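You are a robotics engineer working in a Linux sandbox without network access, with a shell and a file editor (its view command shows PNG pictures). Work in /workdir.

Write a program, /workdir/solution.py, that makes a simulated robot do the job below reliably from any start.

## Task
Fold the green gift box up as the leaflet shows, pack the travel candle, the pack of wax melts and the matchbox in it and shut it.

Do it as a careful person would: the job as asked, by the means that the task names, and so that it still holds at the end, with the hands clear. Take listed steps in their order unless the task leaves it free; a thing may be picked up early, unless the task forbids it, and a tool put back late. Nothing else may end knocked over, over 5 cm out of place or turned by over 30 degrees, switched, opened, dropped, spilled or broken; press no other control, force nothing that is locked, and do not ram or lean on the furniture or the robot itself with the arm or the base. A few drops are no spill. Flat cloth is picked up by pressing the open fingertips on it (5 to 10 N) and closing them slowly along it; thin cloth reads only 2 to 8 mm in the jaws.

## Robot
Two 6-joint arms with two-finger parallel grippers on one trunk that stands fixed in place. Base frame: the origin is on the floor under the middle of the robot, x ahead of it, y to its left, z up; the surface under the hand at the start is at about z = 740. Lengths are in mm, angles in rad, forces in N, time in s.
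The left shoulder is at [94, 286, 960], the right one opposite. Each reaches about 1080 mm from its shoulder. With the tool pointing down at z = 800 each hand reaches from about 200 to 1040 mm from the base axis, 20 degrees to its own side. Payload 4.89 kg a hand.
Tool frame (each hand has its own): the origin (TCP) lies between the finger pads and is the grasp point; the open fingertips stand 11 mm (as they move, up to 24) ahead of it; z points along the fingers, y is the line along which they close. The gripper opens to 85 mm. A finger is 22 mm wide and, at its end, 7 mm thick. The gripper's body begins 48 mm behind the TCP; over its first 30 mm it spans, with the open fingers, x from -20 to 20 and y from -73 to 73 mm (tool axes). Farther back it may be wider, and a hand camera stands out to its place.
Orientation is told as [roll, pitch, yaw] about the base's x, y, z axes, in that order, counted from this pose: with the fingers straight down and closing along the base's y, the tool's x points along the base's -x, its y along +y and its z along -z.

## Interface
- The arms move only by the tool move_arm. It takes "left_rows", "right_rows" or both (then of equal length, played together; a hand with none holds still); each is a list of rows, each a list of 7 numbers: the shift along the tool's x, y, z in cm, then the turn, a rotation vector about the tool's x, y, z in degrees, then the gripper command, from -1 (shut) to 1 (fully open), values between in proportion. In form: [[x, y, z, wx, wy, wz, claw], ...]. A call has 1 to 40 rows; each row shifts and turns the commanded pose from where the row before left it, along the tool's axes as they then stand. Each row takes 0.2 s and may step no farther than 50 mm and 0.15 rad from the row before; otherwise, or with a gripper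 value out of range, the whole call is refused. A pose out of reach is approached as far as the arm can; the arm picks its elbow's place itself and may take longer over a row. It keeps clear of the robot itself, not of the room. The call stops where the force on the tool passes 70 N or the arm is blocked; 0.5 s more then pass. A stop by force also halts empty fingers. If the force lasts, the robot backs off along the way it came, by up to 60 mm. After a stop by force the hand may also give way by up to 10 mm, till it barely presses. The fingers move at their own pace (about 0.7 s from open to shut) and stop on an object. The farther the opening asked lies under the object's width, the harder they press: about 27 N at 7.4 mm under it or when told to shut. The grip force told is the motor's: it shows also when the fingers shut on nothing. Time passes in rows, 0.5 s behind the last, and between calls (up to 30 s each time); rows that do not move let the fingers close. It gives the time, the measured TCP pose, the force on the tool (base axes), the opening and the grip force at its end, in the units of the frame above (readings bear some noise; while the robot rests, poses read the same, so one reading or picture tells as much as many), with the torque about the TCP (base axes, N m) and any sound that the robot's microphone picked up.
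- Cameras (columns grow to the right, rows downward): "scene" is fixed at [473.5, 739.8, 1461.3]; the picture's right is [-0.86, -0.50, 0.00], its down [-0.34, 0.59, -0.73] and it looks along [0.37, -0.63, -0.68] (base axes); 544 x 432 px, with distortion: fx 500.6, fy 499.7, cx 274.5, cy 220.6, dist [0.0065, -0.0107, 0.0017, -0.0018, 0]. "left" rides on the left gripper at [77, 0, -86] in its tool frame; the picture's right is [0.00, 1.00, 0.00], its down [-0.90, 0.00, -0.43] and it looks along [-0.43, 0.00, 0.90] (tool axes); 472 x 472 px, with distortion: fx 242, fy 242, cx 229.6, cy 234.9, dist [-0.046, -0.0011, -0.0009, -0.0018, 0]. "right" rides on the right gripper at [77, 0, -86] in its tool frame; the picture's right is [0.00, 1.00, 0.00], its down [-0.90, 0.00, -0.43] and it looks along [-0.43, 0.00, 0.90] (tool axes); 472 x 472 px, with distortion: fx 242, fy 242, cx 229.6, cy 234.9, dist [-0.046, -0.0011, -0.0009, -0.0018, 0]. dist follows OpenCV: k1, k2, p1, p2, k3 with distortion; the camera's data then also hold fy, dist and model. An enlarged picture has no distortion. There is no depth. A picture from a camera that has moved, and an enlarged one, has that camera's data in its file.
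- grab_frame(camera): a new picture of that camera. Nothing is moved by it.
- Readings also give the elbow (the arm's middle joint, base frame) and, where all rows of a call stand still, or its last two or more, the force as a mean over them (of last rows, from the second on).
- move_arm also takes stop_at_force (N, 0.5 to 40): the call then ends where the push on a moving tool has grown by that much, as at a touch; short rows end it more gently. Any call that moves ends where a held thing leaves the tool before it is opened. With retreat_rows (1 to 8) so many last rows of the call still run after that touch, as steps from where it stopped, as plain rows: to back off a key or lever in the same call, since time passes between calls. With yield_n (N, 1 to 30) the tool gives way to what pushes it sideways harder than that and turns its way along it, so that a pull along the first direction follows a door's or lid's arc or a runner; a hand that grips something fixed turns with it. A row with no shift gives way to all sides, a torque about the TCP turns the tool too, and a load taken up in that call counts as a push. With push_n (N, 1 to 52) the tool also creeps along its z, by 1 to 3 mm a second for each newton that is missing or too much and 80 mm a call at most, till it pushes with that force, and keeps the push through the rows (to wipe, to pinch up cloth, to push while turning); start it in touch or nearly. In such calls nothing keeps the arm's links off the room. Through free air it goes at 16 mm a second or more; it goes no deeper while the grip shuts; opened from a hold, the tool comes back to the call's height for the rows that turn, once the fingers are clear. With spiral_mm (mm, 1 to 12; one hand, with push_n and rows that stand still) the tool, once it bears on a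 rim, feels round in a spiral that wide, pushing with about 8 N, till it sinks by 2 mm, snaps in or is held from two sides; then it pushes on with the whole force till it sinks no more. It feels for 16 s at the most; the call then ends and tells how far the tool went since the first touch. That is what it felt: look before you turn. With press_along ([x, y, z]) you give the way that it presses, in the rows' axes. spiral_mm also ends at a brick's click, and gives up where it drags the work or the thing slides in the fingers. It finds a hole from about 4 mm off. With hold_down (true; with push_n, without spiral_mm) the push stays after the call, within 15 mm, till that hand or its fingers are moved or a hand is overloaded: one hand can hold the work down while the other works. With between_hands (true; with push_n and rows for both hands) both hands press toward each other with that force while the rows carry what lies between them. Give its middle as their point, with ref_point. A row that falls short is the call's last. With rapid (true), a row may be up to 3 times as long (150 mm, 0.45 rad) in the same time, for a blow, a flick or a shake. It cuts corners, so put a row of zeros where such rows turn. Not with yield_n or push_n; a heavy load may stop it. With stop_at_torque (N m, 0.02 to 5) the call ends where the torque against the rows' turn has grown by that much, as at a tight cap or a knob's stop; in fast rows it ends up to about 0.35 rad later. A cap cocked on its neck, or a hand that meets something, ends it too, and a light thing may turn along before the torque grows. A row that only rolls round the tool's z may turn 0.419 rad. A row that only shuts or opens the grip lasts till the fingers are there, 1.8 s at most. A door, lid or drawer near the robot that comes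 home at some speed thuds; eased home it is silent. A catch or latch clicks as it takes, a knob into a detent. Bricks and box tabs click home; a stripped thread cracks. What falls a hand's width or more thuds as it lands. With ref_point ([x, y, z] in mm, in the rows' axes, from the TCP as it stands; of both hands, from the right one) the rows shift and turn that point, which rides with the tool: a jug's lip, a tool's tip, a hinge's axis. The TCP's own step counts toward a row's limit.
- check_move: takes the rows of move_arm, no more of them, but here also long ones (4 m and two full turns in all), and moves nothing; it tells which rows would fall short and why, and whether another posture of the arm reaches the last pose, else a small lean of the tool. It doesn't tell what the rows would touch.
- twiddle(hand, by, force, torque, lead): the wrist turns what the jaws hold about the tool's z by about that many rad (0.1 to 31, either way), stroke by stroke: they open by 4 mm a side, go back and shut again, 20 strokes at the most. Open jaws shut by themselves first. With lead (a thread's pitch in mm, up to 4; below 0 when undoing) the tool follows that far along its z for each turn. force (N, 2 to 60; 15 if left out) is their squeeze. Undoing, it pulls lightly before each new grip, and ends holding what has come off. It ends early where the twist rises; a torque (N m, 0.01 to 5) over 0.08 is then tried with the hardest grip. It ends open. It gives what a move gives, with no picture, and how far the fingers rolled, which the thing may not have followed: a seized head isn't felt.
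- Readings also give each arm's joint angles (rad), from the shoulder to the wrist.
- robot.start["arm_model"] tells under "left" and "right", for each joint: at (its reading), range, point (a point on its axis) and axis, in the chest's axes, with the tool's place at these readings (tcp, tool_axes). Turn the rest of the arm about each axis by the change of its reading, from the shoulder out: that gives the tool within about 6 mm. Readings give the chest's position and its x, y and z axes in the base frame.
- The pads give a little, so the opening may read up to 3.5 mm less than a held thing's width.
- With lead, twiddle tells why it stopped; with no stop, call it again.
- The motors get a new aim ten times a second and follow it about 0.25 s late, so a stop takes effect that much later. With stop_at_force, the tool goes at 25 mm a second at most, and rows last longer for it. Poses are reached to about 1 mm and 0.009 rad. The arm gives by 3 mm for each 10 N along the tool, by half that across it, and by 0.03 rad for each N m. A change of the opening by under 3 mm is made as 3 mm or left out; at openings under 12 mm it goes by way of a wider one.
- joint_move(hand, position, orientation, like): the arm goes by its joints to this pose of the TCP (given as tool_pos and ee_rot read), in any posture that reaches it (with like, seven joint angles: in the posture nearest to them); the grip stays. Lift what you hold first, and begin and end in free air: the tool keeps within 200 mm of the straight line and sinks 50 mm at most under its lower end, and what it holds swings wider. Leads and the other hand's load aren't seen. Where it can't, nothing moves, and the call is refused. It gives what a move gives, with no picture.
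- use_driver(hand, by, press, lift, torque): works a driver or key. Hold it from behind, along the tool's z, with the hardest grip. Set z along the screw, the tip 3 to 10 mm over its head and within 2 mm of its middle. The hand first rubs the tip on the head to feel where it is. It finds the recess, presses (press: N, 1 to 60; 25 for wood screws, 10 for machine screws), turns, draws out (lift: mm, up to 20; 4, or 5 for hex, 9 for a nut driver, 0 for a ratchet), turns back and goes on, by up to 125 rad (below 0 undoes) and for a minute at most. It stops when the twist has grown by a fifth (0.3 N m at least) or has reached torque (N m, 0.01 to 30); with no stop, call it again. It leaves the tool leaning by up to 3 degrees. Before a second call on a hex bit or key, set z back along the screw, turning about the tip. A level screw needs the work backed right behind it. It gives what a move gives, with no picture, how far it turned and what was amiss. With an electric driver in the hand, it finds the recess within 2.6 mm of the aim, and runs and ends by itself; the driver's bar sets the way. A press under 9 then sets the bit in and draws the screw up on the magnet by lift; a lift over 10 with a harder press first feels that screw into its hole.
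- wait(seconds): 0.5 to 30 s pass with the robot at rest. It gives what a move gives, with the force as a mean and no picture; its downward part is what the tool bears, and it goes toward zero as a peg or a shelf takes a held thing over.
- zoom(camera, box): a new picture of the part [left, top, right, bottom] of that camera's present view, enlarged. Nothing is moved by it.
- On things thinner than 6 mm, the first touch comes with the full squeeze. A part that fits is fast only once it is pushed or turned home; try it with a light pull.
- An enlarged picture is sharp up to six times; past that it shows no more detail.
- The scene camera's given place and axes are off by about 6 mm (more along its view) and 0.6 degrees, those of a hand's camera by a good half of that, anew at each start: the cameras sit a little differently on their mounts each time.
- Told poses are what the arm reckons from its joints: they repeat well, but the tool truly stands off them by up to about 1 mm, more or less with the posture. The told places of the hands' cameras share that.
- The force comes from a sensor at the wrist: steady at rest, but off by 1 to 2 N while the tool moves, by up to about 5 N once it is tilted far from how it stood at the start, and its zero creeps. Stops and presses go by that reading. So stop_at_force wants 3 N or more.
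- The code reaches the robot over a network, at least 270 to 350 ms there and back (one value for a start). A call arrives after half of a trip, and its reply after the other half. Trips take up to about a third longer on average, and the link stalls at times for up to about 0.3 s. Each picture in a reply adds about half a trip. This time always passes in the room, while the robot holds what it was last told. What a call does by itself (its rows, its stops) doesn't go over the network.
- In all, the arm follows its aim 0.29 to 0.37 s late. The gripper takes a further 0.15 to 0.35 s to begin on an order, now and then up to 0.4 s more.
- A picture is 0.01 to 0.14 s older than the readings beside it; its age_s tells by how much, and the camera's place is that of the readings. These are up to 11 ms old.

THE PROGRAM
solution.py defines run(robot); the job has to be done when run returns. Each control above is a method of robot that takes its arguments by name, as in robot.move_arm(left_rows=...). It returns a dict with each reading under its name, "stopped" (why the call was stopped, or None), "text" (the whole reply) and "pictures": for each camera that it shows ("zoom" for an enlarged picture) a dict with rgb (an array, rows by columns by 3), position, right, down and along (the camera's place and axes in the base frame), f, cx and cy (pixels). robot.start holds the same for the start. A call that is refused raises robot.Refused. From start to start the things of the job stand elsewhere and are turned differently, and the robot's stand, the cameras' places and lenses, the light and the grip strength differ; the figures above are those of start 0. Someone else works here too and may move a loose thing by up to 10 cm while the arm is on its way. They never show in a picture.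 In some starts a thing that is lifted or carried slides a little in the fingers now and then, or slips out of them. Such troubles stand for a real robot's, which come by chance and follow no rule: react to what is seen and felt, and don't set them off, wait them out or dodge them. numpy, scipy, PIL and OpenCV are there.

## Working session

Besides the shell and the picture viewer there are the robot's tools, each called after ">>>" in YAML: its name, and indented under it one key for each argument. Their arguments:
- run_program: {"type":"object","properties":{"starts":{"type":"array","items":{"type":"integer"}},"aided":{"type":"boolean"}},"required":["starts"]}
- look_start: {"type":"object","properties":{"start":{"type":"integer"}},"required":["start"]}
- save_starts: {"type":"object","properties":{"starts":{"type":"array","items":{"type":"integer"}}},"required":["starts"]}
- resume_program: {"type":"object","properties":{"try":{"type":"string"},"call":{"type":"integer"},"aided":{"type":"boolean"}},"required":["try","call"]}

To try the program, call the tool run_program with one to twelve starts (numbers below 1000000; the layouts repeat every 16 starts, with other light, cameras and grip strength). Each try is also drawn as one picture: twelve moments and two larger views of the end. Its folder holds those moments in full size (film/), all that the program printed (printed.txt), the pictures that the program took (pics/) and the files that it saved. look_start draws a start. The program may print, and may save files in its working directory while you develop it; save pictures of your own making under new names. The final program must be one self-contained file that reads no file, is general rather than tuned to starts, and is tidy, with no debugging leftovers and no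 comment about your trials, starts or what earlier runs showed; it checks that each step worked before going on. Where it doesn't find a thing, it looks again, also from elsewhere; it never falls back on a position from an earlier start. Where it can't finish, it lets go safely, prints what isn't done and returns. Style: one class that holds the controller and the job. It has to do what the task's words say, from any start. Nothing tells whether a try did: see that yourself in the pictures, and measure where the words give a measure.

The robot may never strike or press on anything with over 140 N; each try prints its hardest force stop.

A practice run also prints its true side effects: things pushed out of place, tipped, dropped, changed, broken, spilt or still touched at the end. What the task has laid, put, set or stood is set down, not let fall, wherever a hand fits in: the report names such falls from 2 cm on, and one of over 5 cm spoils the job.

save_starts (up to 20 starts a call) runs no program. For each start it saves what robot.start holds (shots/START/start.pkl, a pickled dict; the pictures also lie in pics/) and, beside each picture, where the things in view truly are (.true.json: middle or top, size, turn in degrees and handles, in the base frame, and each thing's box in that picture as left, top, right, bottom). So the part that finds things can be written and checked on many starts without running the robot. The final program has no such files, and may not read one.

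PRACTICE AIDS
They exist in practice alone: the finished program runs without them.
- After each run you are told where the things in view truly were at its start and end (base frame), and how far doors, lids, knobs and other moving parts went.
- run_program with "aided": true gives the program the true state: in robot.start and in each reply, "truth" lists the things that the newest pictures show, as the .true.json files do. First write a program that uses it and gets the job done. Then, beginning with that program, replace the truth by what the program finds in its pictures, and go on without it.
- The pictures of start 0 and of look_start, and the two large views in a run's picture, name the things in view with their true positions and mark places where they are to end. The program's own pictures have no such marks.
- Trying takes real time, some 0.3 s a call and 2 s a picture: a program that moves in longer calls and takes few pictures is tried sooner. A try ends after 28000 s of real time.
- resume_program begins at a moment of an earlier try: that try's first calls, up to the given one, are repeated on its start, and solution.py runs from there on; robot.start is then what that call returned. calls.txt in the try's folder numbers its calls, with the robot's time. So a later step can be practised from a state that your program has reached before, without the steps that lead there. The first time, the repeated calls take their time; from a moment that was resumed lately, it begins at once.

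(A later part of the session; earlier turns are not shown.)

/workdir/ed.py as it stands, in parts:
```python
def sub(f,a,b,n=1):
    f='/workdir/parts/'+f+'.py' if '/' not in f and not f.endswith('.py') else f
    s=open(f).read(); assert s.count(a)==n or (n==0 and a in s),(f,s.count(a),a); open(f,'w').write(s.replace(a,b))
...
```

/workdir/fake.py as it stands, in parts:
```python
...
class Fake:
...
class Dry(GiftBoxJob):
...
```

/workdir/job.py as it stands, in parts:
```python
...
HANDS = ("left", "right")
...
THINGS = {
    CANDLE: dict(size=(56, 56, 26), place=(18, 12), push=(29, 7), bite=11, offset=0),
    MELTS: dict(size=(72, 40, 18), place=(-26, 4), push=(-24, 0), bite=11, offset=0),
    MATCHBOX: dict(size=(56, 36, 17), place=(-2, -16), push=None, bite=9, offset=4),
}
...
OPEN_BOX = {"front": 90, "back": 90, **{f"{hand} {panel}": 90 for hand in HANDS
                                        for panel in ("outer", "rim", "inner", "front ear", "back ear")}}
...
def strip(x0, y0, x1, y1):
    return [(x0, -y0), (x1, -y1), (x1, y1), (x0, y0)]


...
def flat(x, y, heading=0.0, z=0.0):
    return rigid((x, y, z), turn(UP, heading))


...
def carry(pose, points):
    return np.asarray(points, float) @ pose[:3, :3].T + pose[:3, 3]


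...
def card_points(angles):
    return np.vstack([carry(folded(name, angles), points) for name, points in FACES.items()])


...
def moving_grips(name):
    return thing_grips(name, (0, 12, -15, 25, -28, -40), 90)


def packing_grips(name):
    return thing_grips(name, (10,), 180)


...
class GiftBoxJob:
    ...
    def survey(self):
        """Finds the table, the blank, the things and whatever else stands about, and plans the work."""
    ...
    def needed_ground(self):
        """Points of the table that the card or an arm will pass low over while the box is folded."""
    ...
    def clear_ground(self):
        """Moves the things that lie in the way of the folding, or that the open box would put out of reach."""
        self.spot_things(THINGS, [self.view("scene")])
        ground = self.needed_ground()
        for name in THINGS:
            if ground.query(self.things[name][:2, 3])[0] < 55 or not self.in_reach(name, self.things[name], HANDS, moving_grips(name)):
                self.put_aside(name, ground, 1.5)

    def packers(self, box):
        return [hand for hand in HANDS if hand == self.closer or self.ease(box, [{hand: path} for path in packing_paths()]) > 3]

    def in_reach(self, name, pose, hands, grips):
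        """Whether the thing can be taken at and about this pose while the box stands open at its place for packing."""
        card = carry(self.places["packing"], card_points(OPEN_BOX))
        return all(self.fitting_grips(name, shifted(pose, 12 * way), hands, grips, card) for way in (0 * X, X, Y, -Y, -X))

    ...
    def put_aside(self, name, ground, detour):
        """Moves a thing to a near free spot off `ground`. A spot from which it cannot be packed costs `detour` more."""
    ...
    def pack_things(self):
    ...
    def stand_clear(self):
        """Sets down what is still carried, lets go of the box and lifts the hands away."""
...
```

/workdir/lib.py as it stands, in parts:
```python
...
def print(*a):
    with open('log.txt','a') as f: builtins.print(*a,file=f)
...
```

```bash
cd /workdir; cat parts/g_fold.py parts/z_run.py
```

```text
    # ------------------------------------------------------------------ folding

    def steer(self, hand, grip, path):
        """A path of the box's frame in the base frame, for a hand that now holds the box as `grip` means it to."""
        return [self.box @ pose @ within(self.box @ grip, self.aim[hand]) for pose in path]

    def holds(self, hand, low=0.7, high=3.5):
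        return low < self.now[hand + "_opening"] < high

    def grip_card(self, hand, grip, opening=30.0, back=55.0, low=0.7, high=3.5):
        """Takes hold of a panel; the shut jaws must read between `low` and `high`."""
        self.travel(hand, backed(self.box @ grip, back), opening, then=[self.box @ grip])
        if self.go(hand, self.box @ grip, step=5, stop_at_force=8):
            self.set_jaw(hand, 0)
            if self.holds(hand, low, high):
                self.busy.add(hand)
                return True
        self.withdraw(hand, back, opening=opening)
        return False

    def hold(self, hand, grip, **options):
        """Takes hold of the standing box, looking for it anew after a miss."""
        for _ in range(3):
            if self.grip_card(hand, grip, **options):
                return
            self.locate_box((hand, (0.5 * SIDE[hand], -0.4, 1)), creases=("lid" if self.packed else "back",))
        raise RuntimeError(f"the {hand} hand does not get hold of the box")

    def pin(self, hand, pose, newtons):
        """Comes down on the card with shut fingertips and keeps it pressed."""
        self.travel(hand, shifted(self.box @ pose, 30 * UP), 0, then=[self.box @ pose])
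        self.go(hand, self.box @ pose)
        self.press(hand, newtons, hold_down=True)
        self.busy.add(hand)

    def drag(self, goal, slack):
        """Slides the blank under two open fingertips, stroke by stroke, till it is within `slack` (x, y, heading) of
        the goal. The fingertips slip a little, so each stroke is made longer by what the last one fell short."""
        middle, gains = flat(0, BALANCE_Y), vec(0.85, 0.85)
        for _ in range(14):
            start = self.box @ middle
            error = within(goal @ middle, start)
            if (abs(vec(*error[:2, 3], heading_of(error))) < slack).all():
                return
            share = min(1, 150 / (gap(start, goal @ middle) + 1), 65 / (abs(heading_of(error)) + 1))
            shift, angle = (goal @ middle - start)[:3, 3] * share / gains[0], -heading_of(error) * share / gains[1]
            for part in (1, 0.5, 0.25):
                stops = [shifted(start @ flat(0, 0, angle * s), shift * s) for s in np.linspace(0, part, 7)]
                hand, path = self.best_stroke(stops)
                if hand:
                    break
            else:
                raise RuntimeError("the blank is out of reach")
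            self.travel(hand, backed(path[0], 40), 85, then=path)
            self.go(hand, path[0])
            self.press(hand, 8)
            self.press(hand, 8, *(shifted(pose, (self.aim[hand] - path[0])[2, 3] * UP) for pose in path[1:]), step=10, twist=0.07)
            self.withdraw(hand, 45)
            self.box = shifted(start @ flat(0, 0, angle * part * gains[1]), shift * part * gains[0]) @ np.linalg.inv(middle)
            self.locate_box((hand, UP))
            asked = part * vec(np.linalg.norm(shift), abs(angle))
            done = vec(gap(start, self.box @ middle), abs(heading_of(within(start, self.box))))
            gains = np.where(asked > (40, 15), np.clip(done / (asked + 1e-6), 0.6, 1), gains)
        raise RuntimeError("the blank cannot be slid to its place")

    def best_stroke(self, stops):
        """The hand and the path that take the blank's middle through these poses. Fingertips that only twist on the
        spot would slip, so they press where the card travels far."""
        twist, strokes = np.linalg.norm(turn_between(stops[0], stops[-1])), []
        for (x, y), heading in itertools.product(((0, 0), (153, -BALANCE_Y), (-153, -BALANCE_Y), (0, 145)), range(0, 360, 20)):
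            path = np.array(stops) @ flat(x, y, heading) @ tool((0, 0, 6), -UP, Y, 85)
            slip = max(0, 180 * twist - gap(path[0], path[-1])) / (180 * twist + 5)
            if min(carry(within(self.table, pose), [(0, 45, 0), (0, -45, 0)])[:, 1].min() for pose in path) > 15:
                strokes += [(abs(solve_arm(hand, path[0])[0] - self.joints(hand)) @ LEVERS + 8000 * slip + 2 * np.hypot(x, y),
                             hand, path) for hand in HANDS if reachable(hand, path)]
        for _, hand, path in sorted(strokes, key=lambda stroke: stroke[0]):
            if self.ease(np.eye(4), [{hand: np.array([backed(path[0], 40), *path])}]) > 10:
                return hand, path
        return None, None

    def take_blank(self):
        """Slides the blank till its front wall overhangs the table's edge, and takes hold of that wall."""
        holder, helper = self.holder, OTHER[self.holder]
        for _ in range(4):
            self.clear_ground()
            *turning, edge = self.drag_stops()
            for stop in turning:
                self.drag(stop, (35, 35, 15))
            self.drag(edge, (20, 7, 3.5))
            if not self.calibrated:
                # The flat blank, seen from several sides, shows how the cameras truly sit on their mounts.
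                self.locate_box(*((hand, way, camera) for hand in HANDS for way, camera in (
                    ((0.4 * SIDE[hand], 0, 1), X), ((0.8 * SIDE[hand], -0.6, 1), -Y), ((0, -0.2, 1), -X))),
                    creases=("front",))
                self.calibrated = True
            self.pin(helper, table_pin(helper, "floor"), 12)
            self.locate_box((holder, (0.6 * SIDE[holder], -0.5, 1)), creases=("front",))
            error = within(edge, self.box)
            held = abs(error[1, 3]) < 12 and abs(error[0, 3]) < 35 and self.grip_card(holder, front_grip(holder, 30), 70, 45)
            self.withdraw(helper, 0, 30)
            if held:
                self.go(holder, *moved(self.box, [front_grip(holder, 40), shifted(front_grip(holder, 50), UP)]))
                self.angles["front"] = 50
                return
        raise RuntimeError("the front wall cannot be gripped")

    def slide_to(self, hand, stage, then=(), shapes=None):
        """The hand that holds the box takes it to the place of a stage. The other arm first clears the way for this,
        for the hand's poses `then`, and for the card, whose points are `shapes`."""
        place, shapes = self.places[stage], card_points(self.angles) if shapes is None else shapes
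        for bulge in (0, 30, 60, 90):
            # A straight way may pass too close to the shoulder.
            stops = [shifted(blend(self.box, place, share), bulge * sin(180 * share) * self.table[:3, 1])
                     for share in np.linspace(0, 1, 7)]
            path = [stop @ within(self.box, self.aim[hand]) for stop in stops]
            if reachable(hand, path[1:-1]):
                break
        card = np.vstack([carry(stop, shapes[::4]) for stop in stops[::2]])
        self.make_way(OTHER[hand], np.vstack([swept(hand, path + moved(place, then)), as_balls(card, 15)]))
        self.go(hand, *path[1:], step=12, twist=0.06)
        self.note_box(place)

    def raise_walls(self):
        """Folds the back and the front wall far beyond upright, so that they spring back to about upright."""
        holder, helper = self.holder, OTHER[self.holder]
        self.slide_to(holder, "tipping", tipping_path(holder))
        self.locate_box((helper, (0.6 * SIDE[helper], 0.2, 1)))
        self.pin(helper, table_pin(helper, "tuck"), 20)
        path = self.steer(holder, tipping_path(holder)[0], tipping_path(holder))
        lowering = [shifted(front_grip(holder, 90 - tipped, tipped), (1 + 3 * sin(tipped)) * UP) for tipped in range(80, -1, -10)]
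        grip = within(self.box @ tipping_path(holder)[0], self.aim[holder])
        self.go(holder, *path, step=15)
        self.wait(20)
        self.go(holder, *path[:7:-1], self.box @ lowering[0] @ grip, step=15)
        self.withdraw(helper, 0, 30)
        lying, shapes = self.box, []
        for tipped in (0, 40, 80):
            self.box, self.angles = lying @ hinge((0, HALF_Y, 0), -X, tipped), {"front": 90 - tipped, "back": 66 + tipped / 6}
            shapes.append(carry(within(lying, self.box), card_points(self.angles)))
        self.make_way(helper, as_balls(carry(lying, np.vstack(shapes)[::4]), 25))
        self.box = lying
        self.slide_to(holder, "ears", lowering, np.vstack(shapes))
        self.go(holder, *(self.box @ pose @ grip for pose in lowering), step=15)
        standing = self.aim[holder]
        self.go(holder, shifted(standing, -9 * UP), step=1, stop_at_force=4)
        self.go(holder, shifted(standing, max(-6, self.pose(holder)[2, 3] - standing[2, 3] + 0.3) * UP), None)
        if not self.holds(holder):
            raise RuntimeError("the blank has slipped from the hand")
        self.angles = {"front": 90, "back": 66, "lid": -0.5}
        self.locate_box((helper, (0.9 * SIDE[helper], -0.2, 1)), (helper, (0.5 * SIDE[helper], 0.4, 1)), creases=("back",))
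        if self.angles["back"] < 45:
            raise RuntimeError("the back wall does not stay up")
        self.set_front_wall(holder, helper)

    def set_front_wall(self, holder, helper):
        """The helper keeps the lid back meanwhile, or the holder's wrist would catch on the lid's wing."""
        leaning = moved(self.box, leaning_path(helper))
        self.travel(helper, leaning[0], 0, then=leaning)
        self.go(helper, *leaning[1:], step=12)
        self.busy.add(helper)
        path = self.steer(holder, front_grip(holder), [front_grip(holder, angle) for angle in np.linspace(90, 142, 8)])
        self.go(holder, *path, step=15)
        self.wait(20)
        self.go(holder, *path[::-1], step=15)
        self.go(helper, *leaning[::-1], step=15)
        self.withdraw(helper, 30)

    def sweep(self, hand, path, back, away, seconds):
        """Folds a flap along the path with shut fingertips, lets the crease set, and backs off."""
        path = moved(self.box, path)
        self.travel(hand, path[0], 0, then=path)
        self.go(hand, *path[1:], step=12)
        self.wait(seconds)
        self.go(hand, *path[:-back:-1], step=15)
        self.go(hand, shifted(self.aim[hand], self.box[:3, :3] @ away))
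        self.settle(hand)

    def fold_ears(self):
        for hand in (OTHER[self.holder], self.holder):
            if hand in self.busy:
                self.hold(OTHER[hand], front_grip(OTHER[hand]))
                self.withdraw(hand, opening=30)
            ears = [f"{hand} {wall} ear" for wall in ("back", "front")]
            for attempt in range(4):
                flat_ears = [ear for ear in ears if self.angles.get(ear, 0) < 55]
                if not flat_ears:
                    break
                if attempt == 3:
                    raise RuntimeError(f"the {flat_ears[0]} does not stay in")
                for ear in flat_ears:
                    self.sweep(hand, ear_path(hand, ear.split()[1]), 8, (SIDE[hand] * 40, 0, 55), 12)
                    self.angles[ear] = 90
                self.locate_box((hand, (0.7 * SIDE[hand], -0.2, 1)), creases=("back", hand + " wing", *ears))

    def raise_side_wall(self, hand, grip, swing):
        """The other hand, which holds the box by `grip`, tilts it till this hand can get under the side wall."""
        holder, side, outer = OTHER[hand], SIDE[hand], hand + " outer"
        motions = tilting_motions(hand, swing)
        for _ in range(3):
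            path = self.steer(holder, grip, [grip] + [motion @ grip for motion in motions[1:]])
            card = np.vstack([carry(self.box @ motion, card_points(self.angles)[::4]) for motion in motions])
            self.make_way(hand, np.vstack([swept(holder, path), as_balls(card, 15)]))
            self.go(holder, *path[1:], step=15)
            self.wait(8)
            self.go(holder, *path[::-1], step=15)
            self.angles[outer] = 25
            self.locate_box((hand, (0.9 * side, -0.7, 0.8)), creases=(outer, "back"))
            if self.angles[outer] > 15:
                break
        else:
            raise RuntimeError(f"the {outer} wall does not come off the table")
        path, (ready, opening) = moved(self.box, side_wall_path(hand)), moved(self.box, rolling_path(hand))[0]
        self.travel(hand, shifted(path[0], 25 * UP), 0, then=path)
        self.go(hand, *path, step=12)
        self.wait(8)
        self.go(hand, path[-2], shifted(path[-3], 25 * side * self.box[:3, 0]), ready, step=15)
        self.set_jaw(hand, opening)
        self.angles[outer] = 50
        self.busy.add(hand)

    def roll_inner_wall(self, hand):
        """Rolls the inner wall over the ears, and pinches it against the outer wall, where its tabs catch."""
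        path = moved(self.box, rolling_path(hand))
        self.go(hand, *path[1:7], None, None, step=8, twist=0.07)
        self.go(hand, *path[7:], None, None, step=8, twist=0.07)
        for attempt in range(4):
            for pose, opening in moved(self.box, pinching_path(hand))[2 * (attempt > 0):]:
                self.go(hand, (shifted(pose, -attempt * UP), opening), None, None, step=8)
            self.set_jaw(hand, 0)
            if self.now[hand + "_opening"] < 8.5:
                break
        if not self.holds(hand, 4.8, 8.5):
            raise RuntimeError(f"the {hand} inner wall has not rolled over")
        self.angles.update({name: angle for name, angle in OPEN_BOX.items() if not name.startswith(OTHER[hand])})

    def fold_side_walls(self):
        first, second = self.holder, OTHER[self.holder]
        self.clicks = 0
        self.slide_to(second, "first wall")
        self.raise_side_wall(first, front_grip(second), self.swing)
        # While the first inner wall rolls over, the back wall must stand upright for its ear to fit under it.
        self.withdraw(second, opening=30)
        self.angles["front"] = 85
        for _ in range(3):
            self.locate_box((second, (SIDE[second], 0, 0.9)), creases=("back", "front", first + " outer"))
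            if self.grip_card(second, ear_grip(second, self.angles["back"]), 34, 50):
                break
        else:
            raise RuntimeError("the back wall cannot be held")
        path = [ear_grip(second, angle) for angle in np.linspace(self.angles["back"], 88, 6)]
        self.go(second, *moved(self.box, path), None, None, step=8)
        self.roll_inner_wall(first)
        self.withdraw(first, 45, opening=26)
        self.hold(first, wall_grip(first), low=3, high=9)
        self.withdraw(second, 50, opening=30)
        self.slide_to(first, "second wall")
        self.raise_side_wall(second, wall_grip(first), 0)
        self.roll_inner_wall(second)
        self.withdraw(second, opening=26)
        self.slide_to(first, "packing")
        self.withdraw(first, opening=26)

    def lock_walls(self):
        """Presses each rim harder and harder, till the two tabs of each inner wall have clicked into the floor."""
        first, second = self.holder, OTHER[self.holder]
        for attempt in range(3):
            self.locate_box((first if attempt else second, (0, -0.6, 1)), creases=("lid", "left rim", "right rim"))
            if self.clicks >= 4 or attempt == 2:
                break
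            heights = [self.press_rim(hand, range(9, 19 + 6 * attempt, 3)) for hand in (second, first) if self.clicks < 4]
        if self.clicks < 4 and max(np.abs(heights)) > 3:
            raise RuntimeError("a side wall does not lock")
        self.angles.update({"front": 89, "left rim": 90, "right rim": 90})

    def press_rim(self, hand, forces):
        """Returns how much higher than on a finished wall the fingertips ended."""
        rim, clicks = self.box @ rim_press(hand), self.clicks
        self.travel(hand, shifted(rim, 25 * UP), 0, then=[rim])
        self.go(hand, shifted(rim, 4 * UP))
        for newtons in forces:
            self.press(hand, newtons, *[None] * 6)
            if self.clicks >= min(4, clicks + 2):
                break
        height = (self.pose(hand) - rim)[2, 3]
        self.withdraw(hand, 45)
        return height

    # ------------------------------------------------------------------ shutting

    def fold_wings(self):
        closer, helper = self.closer, OTHER[self.closer]
        self.hold(closer, backed(wall_grip(closer), 12), low=3, high=9)
        self.bring_to("packing", packing_stage(closer))
        self.fold_wing(helper)
        self.bring_to("closing", closing_stage(closer))
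        self.hold(helper, backed(wall_grip(helper), 12), low=3, high=9)
        self.withdraw(closer, opening=24)
        self.fold_wing(closer)

    def bring_to(self, stage, scenes):
        """The closing hand slides the box to the place of a stage, unless it lies near enough."""
        off, helper = within(self.places[stage], self.box), OTHER[self.closer]
        in_reach = all(reachable(hand, self.box @ poses_of(path)) for scene in scenes for hand, path in scene.items())
        if not in_reach or np.hypot(*off[:2, 3]) > 20 or abs(heading_of(off)) > 8:
            self.slide_to(self.closer, stage)
            self.locate_box((helper, (0.35 * SIDE[helper], -0.5, 1)), creases=("lid",))

    def fold_wing(self, hand):
        wing, side = hand + " wing", SIDE[hand]
        for seconds in (10, 20, 30):
            self.sweep(hand, wing_path(hand), 8, (side * 60, -50, 50), seconds)
            self.angles[wing] = 90
            self.locate_box((hand, (0.35 * side, -0.5, 1)), creases=(wing, "lid", "tuck"))
            if self.angles[wing] > 85:
                return
        if self.angles[wing] < 78:
            raise RuntimeError(f"the lid's {wing} does not stay folded")

    def fold_tuck(self):
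        hand = self.closer
        for seconds in (8, 20, 30):
            path = moved(self.box, tuck_path(hand, self.angles.get("lid", 0), self.angles.get("tuck", 0)))
            self.travel(hand, backed(path[0], 50), 50, then=path)
            self.go(hand, path[0])
            self.set_jaw(hand, 4.5)
            self.go(hand, *path[1:], step=12, twist=0.08)
            self.wait(seconds)
            self.go(hand, *(self.box @ tuck_fork(hand, *angles) for angles in ((-15, 75), (-3, 60), (8, 52))), step=12, twist=0.08)
            self.withdraw(hand, 50, opening=25)
            self.angles.update(lid=0, tuck=50)
            self.locate_box((hand, (SIDE[hand], -0.2, 0.7)), creases=("lid", "tuck"))
            if self.angles["tuck"] > 44:
                break
        if self.angles["tuck"] < 36:
            raise RuntimeError("the tuck flap does not stay folded")

    def shut_lid(self):
        hand, holder = self.closer, OTHER[self.closer]
        self.withdraw(holder, opening=24)
        rim = self.box @ rim_hold(holder)
        self.travel(holder, shifted(rim, 35 * UP), 0, then=[rim])
        self.go(holder, shifted(rim, 5 * UP))
        self.go(holder, shifted(rim, -5 * UP), step=2, stop_at_force=4)
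        self.press(holder, 18, hold_down=True)
        self.busy.add(holder)
        for attempt in range(3):
            path = lid_path(hand)
            if self.angles["lid"] > 58:
                # The tuck flap is in, and the lid only needs another push.
                path = [shifted(path[-3], 30 * UP)] + path[-3:]
            else:
                if attempt:
                    self.fold_tuck()
                path = curling_path(hand, self.angles["lid"], self.angles["tuck"]) + path
            path = moved(self.box, path)
            self.travel(hand, path[0], KNEE, then=path)
            if self.go(hand, *path[1:], step=5, twist=0.06, stop_at_force=12):
                self.press(hand, 8 + 4 * attempt, *[None] * 8)
            self.withdraw(hand, 0, 60)
            self.wait(8)
            self.angles.update(lid=90, tuck=90)
            # Seen from behind, a lid that is ajar stands out over the front wall.
            self.locate_box((hand, (SIDE[hand], 0.4, 0.55)), creases=("lid", "tuck"))
            if self.angles["lid"] > 88:
                return self.withdraw(holder, 30, 30)
        raise RuntimeError("the lid does not stay shut")

    # ------------------------------------------------------------------ the job

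    def steps(self):
        return [("find the blank and the things", self.survey), ("take up the blank", self.take_blank),
                ("raise the front and back walls", self.raise_walls), ("fold the ears in", self.fold_ears),
                ("raise the side walls and roll the inner walls in", self.fold_side_walls), ("lock the side walls", self.lock_walls),
                ("pack the things", self.pack_things), ("fold the lid's wings", self.fold_wings),
                ("fold the tuck flap", self.fold_tuck), ("shut the lid", self.shut_lid)]

    def stand_clear(self):
        """Sets down what is still carried, lets go of the box and lifts the hands away."""
        for hand in HANDS:
            try:
                if self.load[hand]:
                    self.go(hand, shifted(self.aim[hand], (TABLE_Z - self.aim[hand][2, 3]) * UP), step=4, stop_at_force=4)
                    self.let_go(hand, min(85, self.jaw[hand] + 12))
                elif hand in self.busy or self.aim[hand][2, 3] < TABLE_Z + 100:
                    self.withdraw(hand, 50, 15, max(self.jaw[hand], 26))
                if self.box is not None:
                    self.make_way(hand, as_balls(carry(self.box, card_points(self.angles))[::4], 100))
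            except (RuntimeError, self.robot.Refused) as trouble:
                print(f"The {hand} hand is not clear: {trouble}.")

    def run(self):
        steps = self.steps()
        try:
            while steps:
                steps[0][1]()
                steps.pop(0)
            print("The box is folded, packed and shut.")
        except (RuntimeError, self.robot.Refused) as trouble:
            print(f"Stopped, as {trouble}. Not done: {'; '.join(what for what, _ in steps)}.")
        self.stand_clear()


def run(robot):
    GiftBoxJob(robot).run()
```

```bash
cd /workdir; cat rfake.py; cat ed.py; grep -n "in_reach\|packers\|put_aside" parts/*.py; grep -n "def loose_points" -A16 parts/*.py; nproc
```

```text
"""dry run on random layouts: python3 rfake.py first count"""
from fake import *
import io, contextlib
from multiprocessing import Pool
def one(seed):
    g=np.random.default_rng(seed); U=g.uniform
    kind=g.choice(5,p=[.55,.25,.12,.08,0]) if seed<1000 else seed//1000-1
    rob,base=[((U(120,270),U(-640,-570),90),0),((U(120,270),U(-640,-570),134),13),((U(650,780),U(-340,-270),134),8),((U(-80,120),U(-640,-570),90),0),((U(120,270),U(-640,-570),46),0)][kind]
    if base==0: base=int(g.choice([0,1,2,3,4,5,7,9,10,11,12,15]))
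    f=Fake(base); tb=np.linalg.inv(flat(*rob)); tb[2,3]=TABLE_Z
    while 1:
        b=flat(U(-80,140),U(100,230),g.choice([U(-60,60),U(-180,180)])); P=carry(b,card_points({}))
        if P[:,1].min()>0 and P[:,1].max()<440: break
    put=lambda n,p: f.T.__setitem__(n,dict(centre=(tb@p)[:3,3],yaw=heading_of(tb@p)))
    put('green gift box',b); done=[]
    for n,xs in ((CANDLE,(-420,-120)),(MELTS,(150,440)),(MATCHBOX,(110,440))):
        for _ in range(999):
            p=flat(U(*xs),U(50,420),U(-180,180)); w=(tb@p)[:2,3]
            if np.linalg.norm(P[:,:2]-p[:2,3],axis=1).min()>45 and all(gap(p,q)>90 for q in done) and np.linalg.norm(w)<1120 and min(np.linalg.norm(w-(60,s*420)) for s in (-1,1))<1020: break
        put(n,p); done.append(p)
    class R(Dry):
        def find_table(s,v): s.table,s.ends=tb,vec(-600,600); return True
    j=R(f); out=io.StringIO(); t=time.time()
    with contextlib.redirect_stdout(out):
        try:
            for what,step in j.steps(): step()
            j.stand_clear()
        except Exception as e: print('   FAIL',what,repr(e),[f'{x.name}:{x.lineno}' for x in traceback.extract_tb(e.__traceback__)][-3:])
    o=out.getvalue(); takes=o.count('take '); lines=[l for l in re.sub(r'   take \S+ \S+ lean \S+ \S+ True','',o).split('\n') if l.strip()]
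    return f"{seed} k{kind} rob({rob[0]:.0f},{rob[1]:.0f}) takes {takes} calls {f.n} cpu {time.time()-t:.0f}"+''.join('\n'+l[:210] for l in lines[-3:]), bool(lines) or takes>7
if __name__=='__main__':
    seeds=range(int(sys.argv[1]),int(sys.argv[1])+int(sys.argv[2]))
    with Pool(os.cpu_count()) as p: res=p.map(one,seeds,1)
    for r,bad in res:
        if bad: print(r)
    print(sum(b for _,b in res),'of',len(res),'flagged')
def sub(f,a,b,n=1):
    f='/workdir/parts/'+f+'.py' if '/' not in f and not f.endswith('.py') else f
    s=open(f).read(); assert s.count(a)==n or (n==0 and a in s),(f,s.count(a),a); open(f,'w').write(s.replace(a,b))
def between(f,a,b,new):
    f='/workdir/parts/'+f+'.py'
    s=open(f).read(); i=s.index(a); k=s.index(b,i) if b else len(s); open(f,'w').write(s[:i]+new+s[k:])
parts/f_things.py:65:            if ground.query(self.things[name][:2, 3])[0] < 55 or not self.in_reach(name, self.things[name], HANDS, moving_grips(name)):
parts/f_things.py:66:                self.put_aside(name, ground, 1.5)
parts/f_things.py:68:    def packers(self, box):
parts/f_things.py:71:    def in_reach(self, name, pose, hands, grips):
parts/f_things.py:137:    def put_aside(self, name, ground, detour):
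parts/f_things.py:139:        packers, height = self.packers(self.places["packing"]), THINGS[name]["size"][2]
parts/f_things.py:157:                    if not self.in_reach(name, goal, packers, packing_grips(name)):
parts/f_things.py:158:                        cost += detour if self.in_reach(name, goal, [hand], [grip]) else detour + 4
parts/f_things.py:188:        ways = self.fitting_grips(name, self.things[name], self.packers(self.box), packing_grips(name))
parts/f_things.py:190:            self.put_aside(name, cKDTree(carry(self.box, card_points(self.angles) * 1.6)[:, :2]), 20)
parts/g_fold.py:304:        in_reach = all(reachable(hand, self.box @ poses_of(path)) for scene in scenes for hand, path in scene.items())
parts/g_fold.py:305:        if not in_reach or np.hypot(*off[:2, 3]) > 20 or abs(heading_of(off)) > 8:
parts/c_move.py:131:    def loose_points(self, without=None, card=None):
parts/c_move.py-132-        """Points on the things that lie about and on the card, which is where it is now unless its points are given."""
parts/c_move.py-133-        if card is None:
parts/c_move.py-134-            card = np.zeros((0, 3)) if self.box is None else carry(self.box, card_points(self.angles))
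parts/c_move.py-135-        return np.vstack([card] + [carry(pose, top_points(name)) for name, pose in self.things.items() if name != without])
parts/c_move.py-136-
parts/c_move.py-137-    def route(self, hand, goal, opening, beside, margin=22):
parts/c_move.py-138-        """Postures that lead to the goal clear of everything, `beside` being the other arm; or None."""
parts/c_move.py-139-        def ways_out(pose):
parts/c_move.py-140-            inward = unit(ARM_BASE * (1, -SIDE[hand], 0) - pose[:3, 3] * (1, 1, 0))
parts/c_move.py-141-            poses = [shifted(backed(pose, back), up * UP + pull * inward) for back, up, pull in (
parts/c_move.py-142-                (0, 0, 0), (60, 0, 0), (0, 60, 0), (0, 140, 0), (0, 230, 0), (60, 100, 0), (0, 70, 70), (0, 170, 130))]
parts/c_move.py-143-            if self.load[hand]:
parts/c_move.py-144-                poses += [shifted(pose, frame[:3, :3] @ (aside, 0, up)) for aside in (-280, -180, 180, 280)
parts/c_move.py-145-                          for frame, up in ((self.table, 20), (self.table, 55), (self.box, 55))]
parts/c_move.py-146-            joints = solve_arm(hand, poses)
parts/c_move.py-147-            return joints[~np.isnan(joints[:, 0])]
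2
```

```bash
cd /workdir; cat > packloop.py <<'E'
"""dry run of the packing with the box measured off its planned place: python3 packloop.py first count"""
from fake import *
import io, contextlib
from multiprocessing import Pool
def one(seed):
    g=np.random.default_rng(seed); U=g.uniform
    f=Fake(6 if seed==0 else seed%16); out=io.StringIO(); j=Dry(f)
    with contextlib.redirect_stdout(io.StringIO()):
        j.survey(); j.clear_ground()
    if seed==0:
        j.places['packing']=flat(745,104,-91,740); j.box=flat(748,117,-91,740)
    else:
        j.box=j.places['packing']@flat(U(-15,15),U(-8,15),U(-4,4))
    j.angles=dict(OPEN_BOX); note=''
    with contextlib.redirect_stdout(io.StringIO()): j.stand_clear()
    note=f"planned {j.packers(j.places['packing'])} measured {j.packers(j.box)}"
    with contextlib.redirect_stdout(out):
        try: j.pack_things()
        except Exception as e: print('   FAIL',repr(e))
    o=out.getvalue()
    return f"{seed} takes {o.count('take ')} {note} {'FAIL'+o.split('FAIL')[1].strip() if 'FAIL' in o else ''}"
if __name__=='__main__':
    with Pool(2) as p:
        for r in p.imap(one,range(int(sys.argv[1]),int(sys.argv[1])+int(sys.argv[2]))): print(r,flush=True)
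E
time python3 packloop.py 0 2
```

```text
0 takes 11 planned ['left', 'right'] measured ['left'] FAILRuntimeError('the pack of wax melts does not get into the box')
1 takes 4 planned ['left'] measured ['left'] 
real	0m7.980s
user	0m15.356s
sys	0m0.119s
```

```bash
cd /workdir; python3 - <<'E'
from ed import *
sub('f_things','''        ground = self.needed_ground()
        for name in THINGS:
            if ground.query(self.things[name][:2, 3])[0] < 55 or not self.in_reach(name, self.things[name], HANDS, moving_grips(name)):
                self.put_aside(name, ground, 1.5)
''','''        ground, box = self.needed_ground(), self.places["packing"]
        for name in THINGS:
            pose = self.things[name]
            if ground.query(pose[:2, 3])[0] < 55 or not self.in_reach(name, pose, HANDS, moving_grips(name), box):
                self.put_aside(name, ground, box, 1.5)
''')
sub('f_things','''    def in_reach(self, name, pose, hands, grips):
        """Whether the thing can be taken at and about this pose while the box stands open at its place for packing."""
        card = carry(self.places["packing"], card_points(OPEN_BOX))
''','''    def in_reach(self, name, pose, hands, grips, box):
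        """Whether the thing can be taken at and about this pose while the box stands open at the pose `box`."""
        card = carry(box, card_points(OPEN_BOX))
''')
sub('f_things','''    def put_aside(self, name, ground, detour):
        """Moves a thing to a near free spot off `ground`. A spot from which it cannot be packed costs `detour` more."""
        packers, height = self.packers(self.places["packing"]), THINGS[name]["size"][2]
''','''    def put_aside(self, name, ground, box, detour):
        """Moves a thing to a near free spot off `ground`. A spot from which it cannot be packed into the box at the
        pose `box` costs `detour` more."""
        packers, height = self.packers(box), THINGS[name]["size"][2]
''')
sub('f_things','''                    if not self.in_reach(name, goal, packers, packing_grips(name)):
                        cost += detour if self.in_reach(name, goal, [hand], [grip]) else detour + 4
''','''                    if not self.in_reach(name, goal, packers, packing_grips(name), box):
                        cost += detour if self.in_reach(name, goal, [hand], [grip], box) else detour + 4
''')
sub('f_things','''card_points(self.angles) * 1.6)[:, :2]), 20)''','''card_points(self.angles) * 1.6)[:, :2]), self.box, 20)''')
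E
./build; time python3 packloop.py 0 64
```

```text
0 takes 5 planned ['left', 'right'] measured ['left'] 
1 takes 4 planned ['left'] measured ['left'] 
2 takes 5 planned ['left'] measured ['left'] 
3 takes 5 planned ['left'] measured ['left'] 
4 takes 3 planned ['left'] measured ['left', 'right'] 
5 takes 3 planned ['left'] measured ['left'] 
6 takes 5 planned ['left'] measured ['left'] 
7 takes 4 planned ['left', 'right'] measured ['left', 'right'] 
8 takes 3 planned ['left'] measured ['left'] 
9 takes 3 planned ['left'] measured ['left', 'right'] 
10 takes 3 planned ['left', 'right'] measured ['left', 'right'] 
11 takes 4 planned ['left'] measured ['left'] 
12 takes 3 planned ['left', 'right'] measured ['left', 'right'] 
13 takes 3 planned ['right'] measured ['right'] 
14 takes 4 planned ['right'] measured ['right'] 
15 takes 4 planned ['left', 'right'] measured ['left'] 
16 takes 4 planned ['left'] measured ['left'] 
17 takes 4 planned ['left'] measured ['left'] 
18 takes 5 planned ['left'] measured ['left'] 
19 takes 5 planned ['left'] measured ['left'] 
20 takes 4 planned ['left'] measured ['left'] 
21 takes 3 planned ['left'] measured ['left'] 
22 takes 5 planned ['left'] measured ['left'] 
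23 takes 4 planned ['left', 'right'] measured ['left', 'right'] 
24 takes 3 planned ['left'] measured ['left'] 
25 takes 5 planned ['left'] measured ['left'] 
26 takes 3 planned ['left', 'right'] measured ['left', 'right'] 
27 takes 4 planned ['left'] measured ['left'] 
28 takes 3 planned ['left', 'right'] measured ['left', 'right'] 
29 takes 3 planned ['right'] measured ['right'] 
30 takes 4 planned ['right'] measured ['right'] 
31 takes 3 planned ['left', 'right'] measured ['left', 'right'] 
32 takes 4 planned ['left'] measured ['left'] 
33 takes 4 planned ['left'] measured ['left'] 
34 takes 5 planned ['left'] measured ['left'] 
35 takes 5 planned ['left'] measured ['left'] 
36 takes 4 planned ['left'] measured ['left'] 
37 takes 3 planned ['left'] measured ['left'] 
38 takes 5 planned ['left'] measured ['left'] 
39 takes 4 planned ['left', 'right'] measured ['left', 'right'] 
40 takes 3 planned ['left'] measured ['left'] 
41 takes 5 planned ['left'] measured ['left'] 
42 takes 3 planned ['left', 'right'] measured ['left', 'right'] 
43 takes 4 planned ['left'] measured ['left'] 
44 takes 3 planned ['left', 'right'] measured ['left', 'right'] 
45 takes 3 planned ['right'] measured ['right'] 
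46 takes 4 planned ['right'] measured ['right'] 
47 takes 3 planned ['left', 'right'] measured ['left', 'right'] 
48 takes 4 planned ['left'] measured ['left'] 
49 takes 4 planned ['left'] measured ['left'] 
50 takes 5 planned ['left'] measured ['left'] 
51 takes 5 planned ['left'] measured ['left'] 
52 takes 4 planned ['left'] measured ['left'] 
53 takes 3 planned ['left'] measured ['left'] 
54 takes 5 planned ['left'] measured ['left'] 
55 takes 4 planned ['left', 'right'] measured ['left', 'right'] 
56 takes 3 planned ['left'] measured ['left'] 
57 takes 3 planned ['left'] measured ['left', 'right'] 
58 takes 3 planned ['left', 'right'] measured ['left', 'right'] 
59 takes 4 planned ['left'] measured ['left'] 
60 takes 3 planned ['left', 'right'] measured ['left', 'right'] 
61 takes 3 planned ['right'] measured ['right'] 
62 takes 4 planned ['right'] measured ['right'] 
63 takes 4 planned ['left', 'right'] measured ['left'] 
real	6m10.477s
user	12m12.724s
sys	0m0.491s
```

```bash
cd /workdir; ls runs/072_start639 runs/072_start639/film; ls runs/072_start639/pics | grep png | tail -14; sed -n 325,385p runs/072_start639/calls.txt | tr '\n' ';'; cat pick.py; grep -n "def curling_path" -B2 -A40 parts/b_paths.py
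```

```text
runs/072_start639:
calls.txt
film
film.png
pics
printed.txt
solution.py

runs/072_start639/film:
00_0s.png
01_30s.png
02_56s.png
03_97s.png
04_128s.png
05_195s.png
06_272s.png
07_415s.png
08_518s.png
09_712s.png
10_849s.png
11_979s.png
301_zoom.png
302_zoom.png
313_zoom.png
314_zoom.png
327_zoom.png
328_zoom.png
339_zoom.png
340_zoom.png
355_zoom.png
356_zoom.png
367_zoom.png
368_zoom.png
377_zoom.png
378_zoom.png
325 960.0 s move_arm;326 968.8 s wait;327 973.2 s move_arm;328 973.6 s zoom;329 974.0 s zoom;330 976.0 s move_arm;331 979.0 s move_arm;"""pick.py RUN n1 n2 ..: sheet of these pictures -> /tmp/a.png"""
import sys,glob,os
from PIL import Image, ImageDraw
d=glob.glob(f'runs/{sys.argv[1]}*')[0]; z=[glob.glob(f'{d}/pics/{int(n):03d}_*.png')[0] if n.isdigit() else glob.glob(f'{d}/film/{n[1:]}_*.png')[0] for n in sys.argv[2:]]
S=400; W=min(3,len(z)); im=Image.new('RGB',(S*W,S*((len(z)+W-1)//W)))
for i,f in enumerate(z):
    p=Image.open(f).convert('RGB').resize((S,S)).point(lambda v:int(255*(v/255)**0.7)); ImageDraw.Draw(p).text((3,3),os.path.basename(f)[:6],fill=(255,255,0)); im.paste(p,(S*(i%W),S*(i//W)))
im.save('/tmp/a.png')
184-
185-
186:def curling_path(hand, lid=0.0, tuck=55.0):
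187-    """The front finger bears on the tuck flap, curls it against the lid's spring, and leads it down behind the front
188-    wall, while the rear finger takes the lid along."""
189-    path = []
190-    for lid, tuck, lean in ((lid, tuck, 5), (max(lid, 18), tuck + 4, 8), (max(lid, 30), 68, 10), (max(lid, 36), 80, 14),
191-                            (max(lid, 39), 95, 17), (41, 110, 15), (43, 120, 8), (51, 120, 16), (59, 120, 24), (66, 118, 32)):
192-        tip = carry(folded("tuck", {"back": 90, "lid": lid, "tuck": tuck}), (SIDE[hand] * 30, TUCK_Y + 30, 0))
193-        path.append(tool(tip, (0, sin(lean), -cos(lean)), SIDE[hand] * X, KNEE, -Y))
194-    return [shifted(path[0], 30 * UP)] + path
195-
196-
197-def lid_path(hand):
198-    """The hand turns about its rear finger, so that the front one lifts off the tuck flap, and pushes the lid down."""
199-    path = []
200-    for lid, lean in ((67, 20), (68, 5), (69, -10), (70, -20), (78, -20), (86, -16)):
201-        tip = carry(folded("lid", {"back": 90, "lid": lid}), (SIDE[hand] * 30, TUCK_Y - 24, 0))
202-        path.append(tool(tip, (0, sin(lean), -cos(lean)), SIDE[hand] * X, KNEE, Y))
203-    return path
204-
205-
206-def poses_of(path):
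207-    return np.array([step[0] if isinstance(step, tuple) else step for step in path])
208-
209-
210-def moved(frame, path):
211-    return [(frame @ step[0], step[1]) if isinstance(step, tuple) else frame @ step for step in path]
212-
213-
214-# What the two hands do at the same time, stage by stage, for choosing where the box is to lie.
215-
216-def edge_stage(holder):
217-    grip, pin = front_grip(holder, 30), table_pin(OTHER[holder], "floor")
218-    return [{holder: [backed(grip, 45), grip, front_grip(holder, 50)], OTHER[holder]: [shifted(pin, 30 * UP), pin]}]
219-
220-
221-def tipping_stage(holder):
222-    pin = table_pin(OTHER[holder], "tuck")
223-    return [{holder: tipping_path(holder), OTHER[holder]: [shifted(pin, 30 * UP), pin]}]
224-
225-
226-def ear_stage(holder):
```

```bash
cd /workdir; python3 pick.py 072_start639 328 339 340 355 356 367 368 377 378; sed -n 330,385p runs/072_start639/calls.txt | tr '\n' ';'
```

```text
330 976.0 s move_arm;331 979.0 s move_arm;
```

View /tmp/a.png

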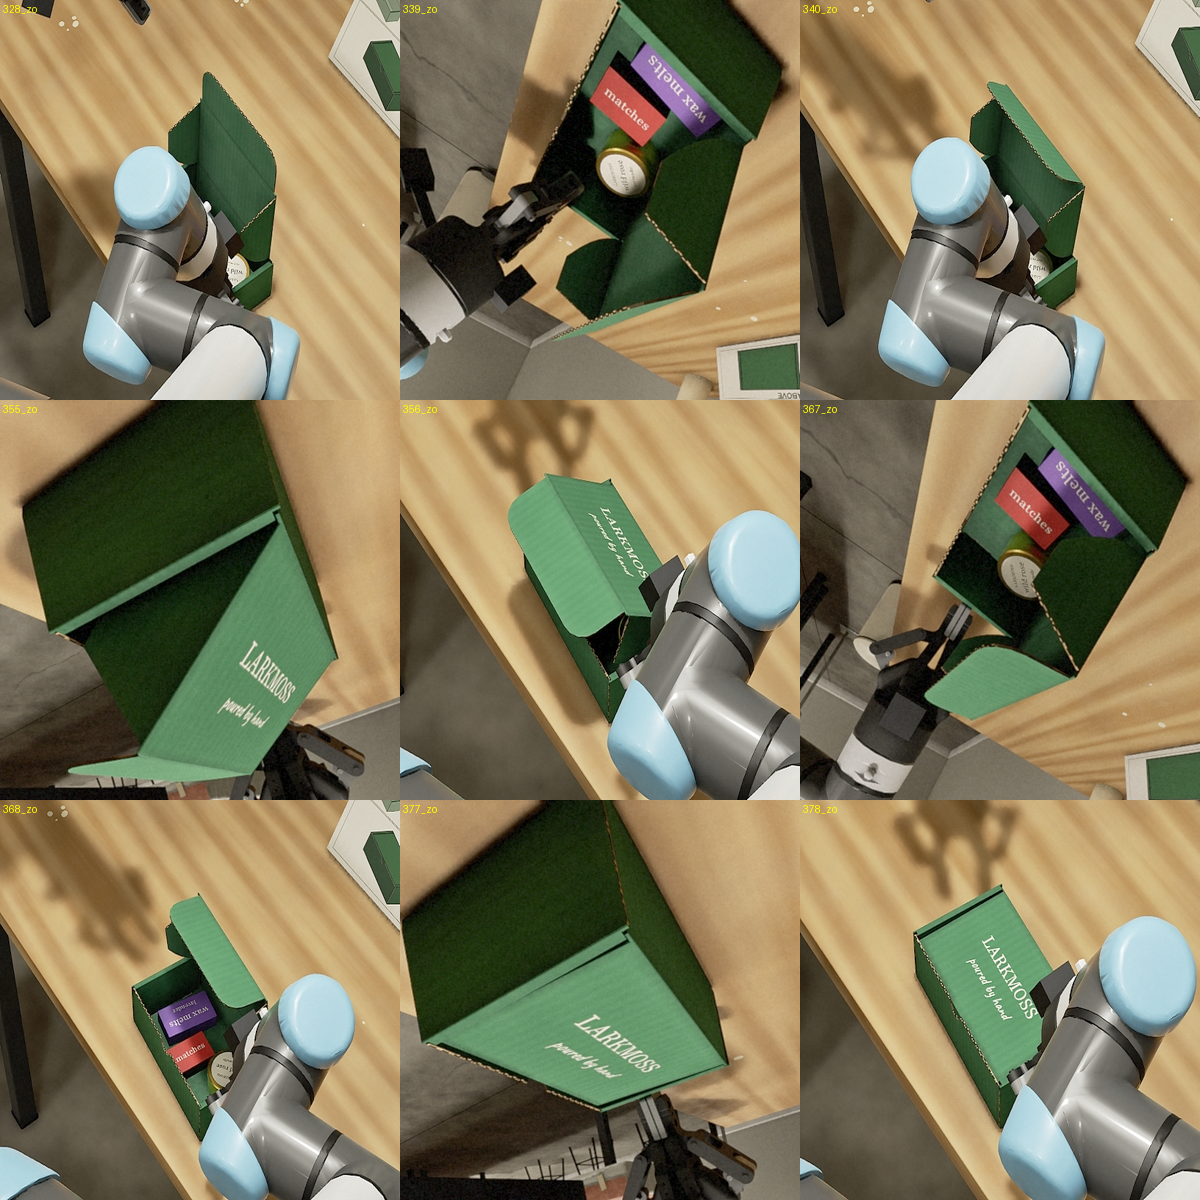

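```bash
cd /workdir; cp job.py solution.py; python3 -m pyflakes solution.py 2>/dev/null; python3 -c "import ast;ast.parse(open('solution.py').read())"; diff good_072.py solution.py
```

```text
1310c1310
<         ground = self.needed_ground()
---
>         ground, box = self.needed_ground(), self.places["packing"]
1312,1313c1312,1314
<             if ground.query(self.things[name][:2, 3])[0] < 55 or not self.in_reach(name, self.things[name], HANDS, moving_grips(name)):
<                 self.put_aside(name, ground, 1.5)
---
>             pose = self.things[name]
>             if ground.query(pose[:2, 3])[0] < 55 or not self.in_reach(name, pose, HANDS, moving_grips(name), box):
>                 self.put_aside(name, ground, box, 1.5)
1318,1320c1319,1321
<     def in_reach(self, name, pose, hands, grips):
<         """Whether the thing can be taken at and about this pose while the box stands open at its place for packing."""
<         card = carry(self.places["packing"], card_points(OPEN_BOX))
---
>     def in_reach(self, name, pose, hands, grips, box):
>         """Whether the thing can be taken at and about this pose while the box stands open at the pose `box`."""
>         card = carry(box, card_points(OPEN_BOX))
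1384,1386c1385,1388
<     def put_aside(self, name, ground, detour):
<         """Moves a thing to a near free spot off `ground`. A spot from which it cannot be packed costs `detour` more."""
<         packers, height = self.packers(self.places["packing"]), THINGS[name]["size"][2]
---
>     def put_aside(self, name, ground, box, detour):
>         """Moves a thing to a near free spot off `ground`. A spot from which it cannot be packed into the box at the
>         pose `box` costs `detour` more."""
>         packers, height = self.packers(box), THINGS[name]["size"][2]
1404,1405c1406,1407
<                     if not self.in_reach(name, goal, packers, packing_grips(name)):
<                         cost += detour if self.in_reach(name, goal, [hand], [grip]) else detour + 4
---
>                     if not self.in_reach(name, goal, packers, packing_grips(name), box):
>                         cost += detour if self.in_reach(name, goal, [hand], [grip], box) else detour + 4
1437c1439
<             self.put_aside(name, cKDTree(carry(self.box, card_points(self.angles) * 1.6)[:, :2]), 20)
---
>             self.put_aside(name, cKDTree(carry(self.box, card_points(self.angles) * 1.6)[:, :2]), self.box, 20)
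```

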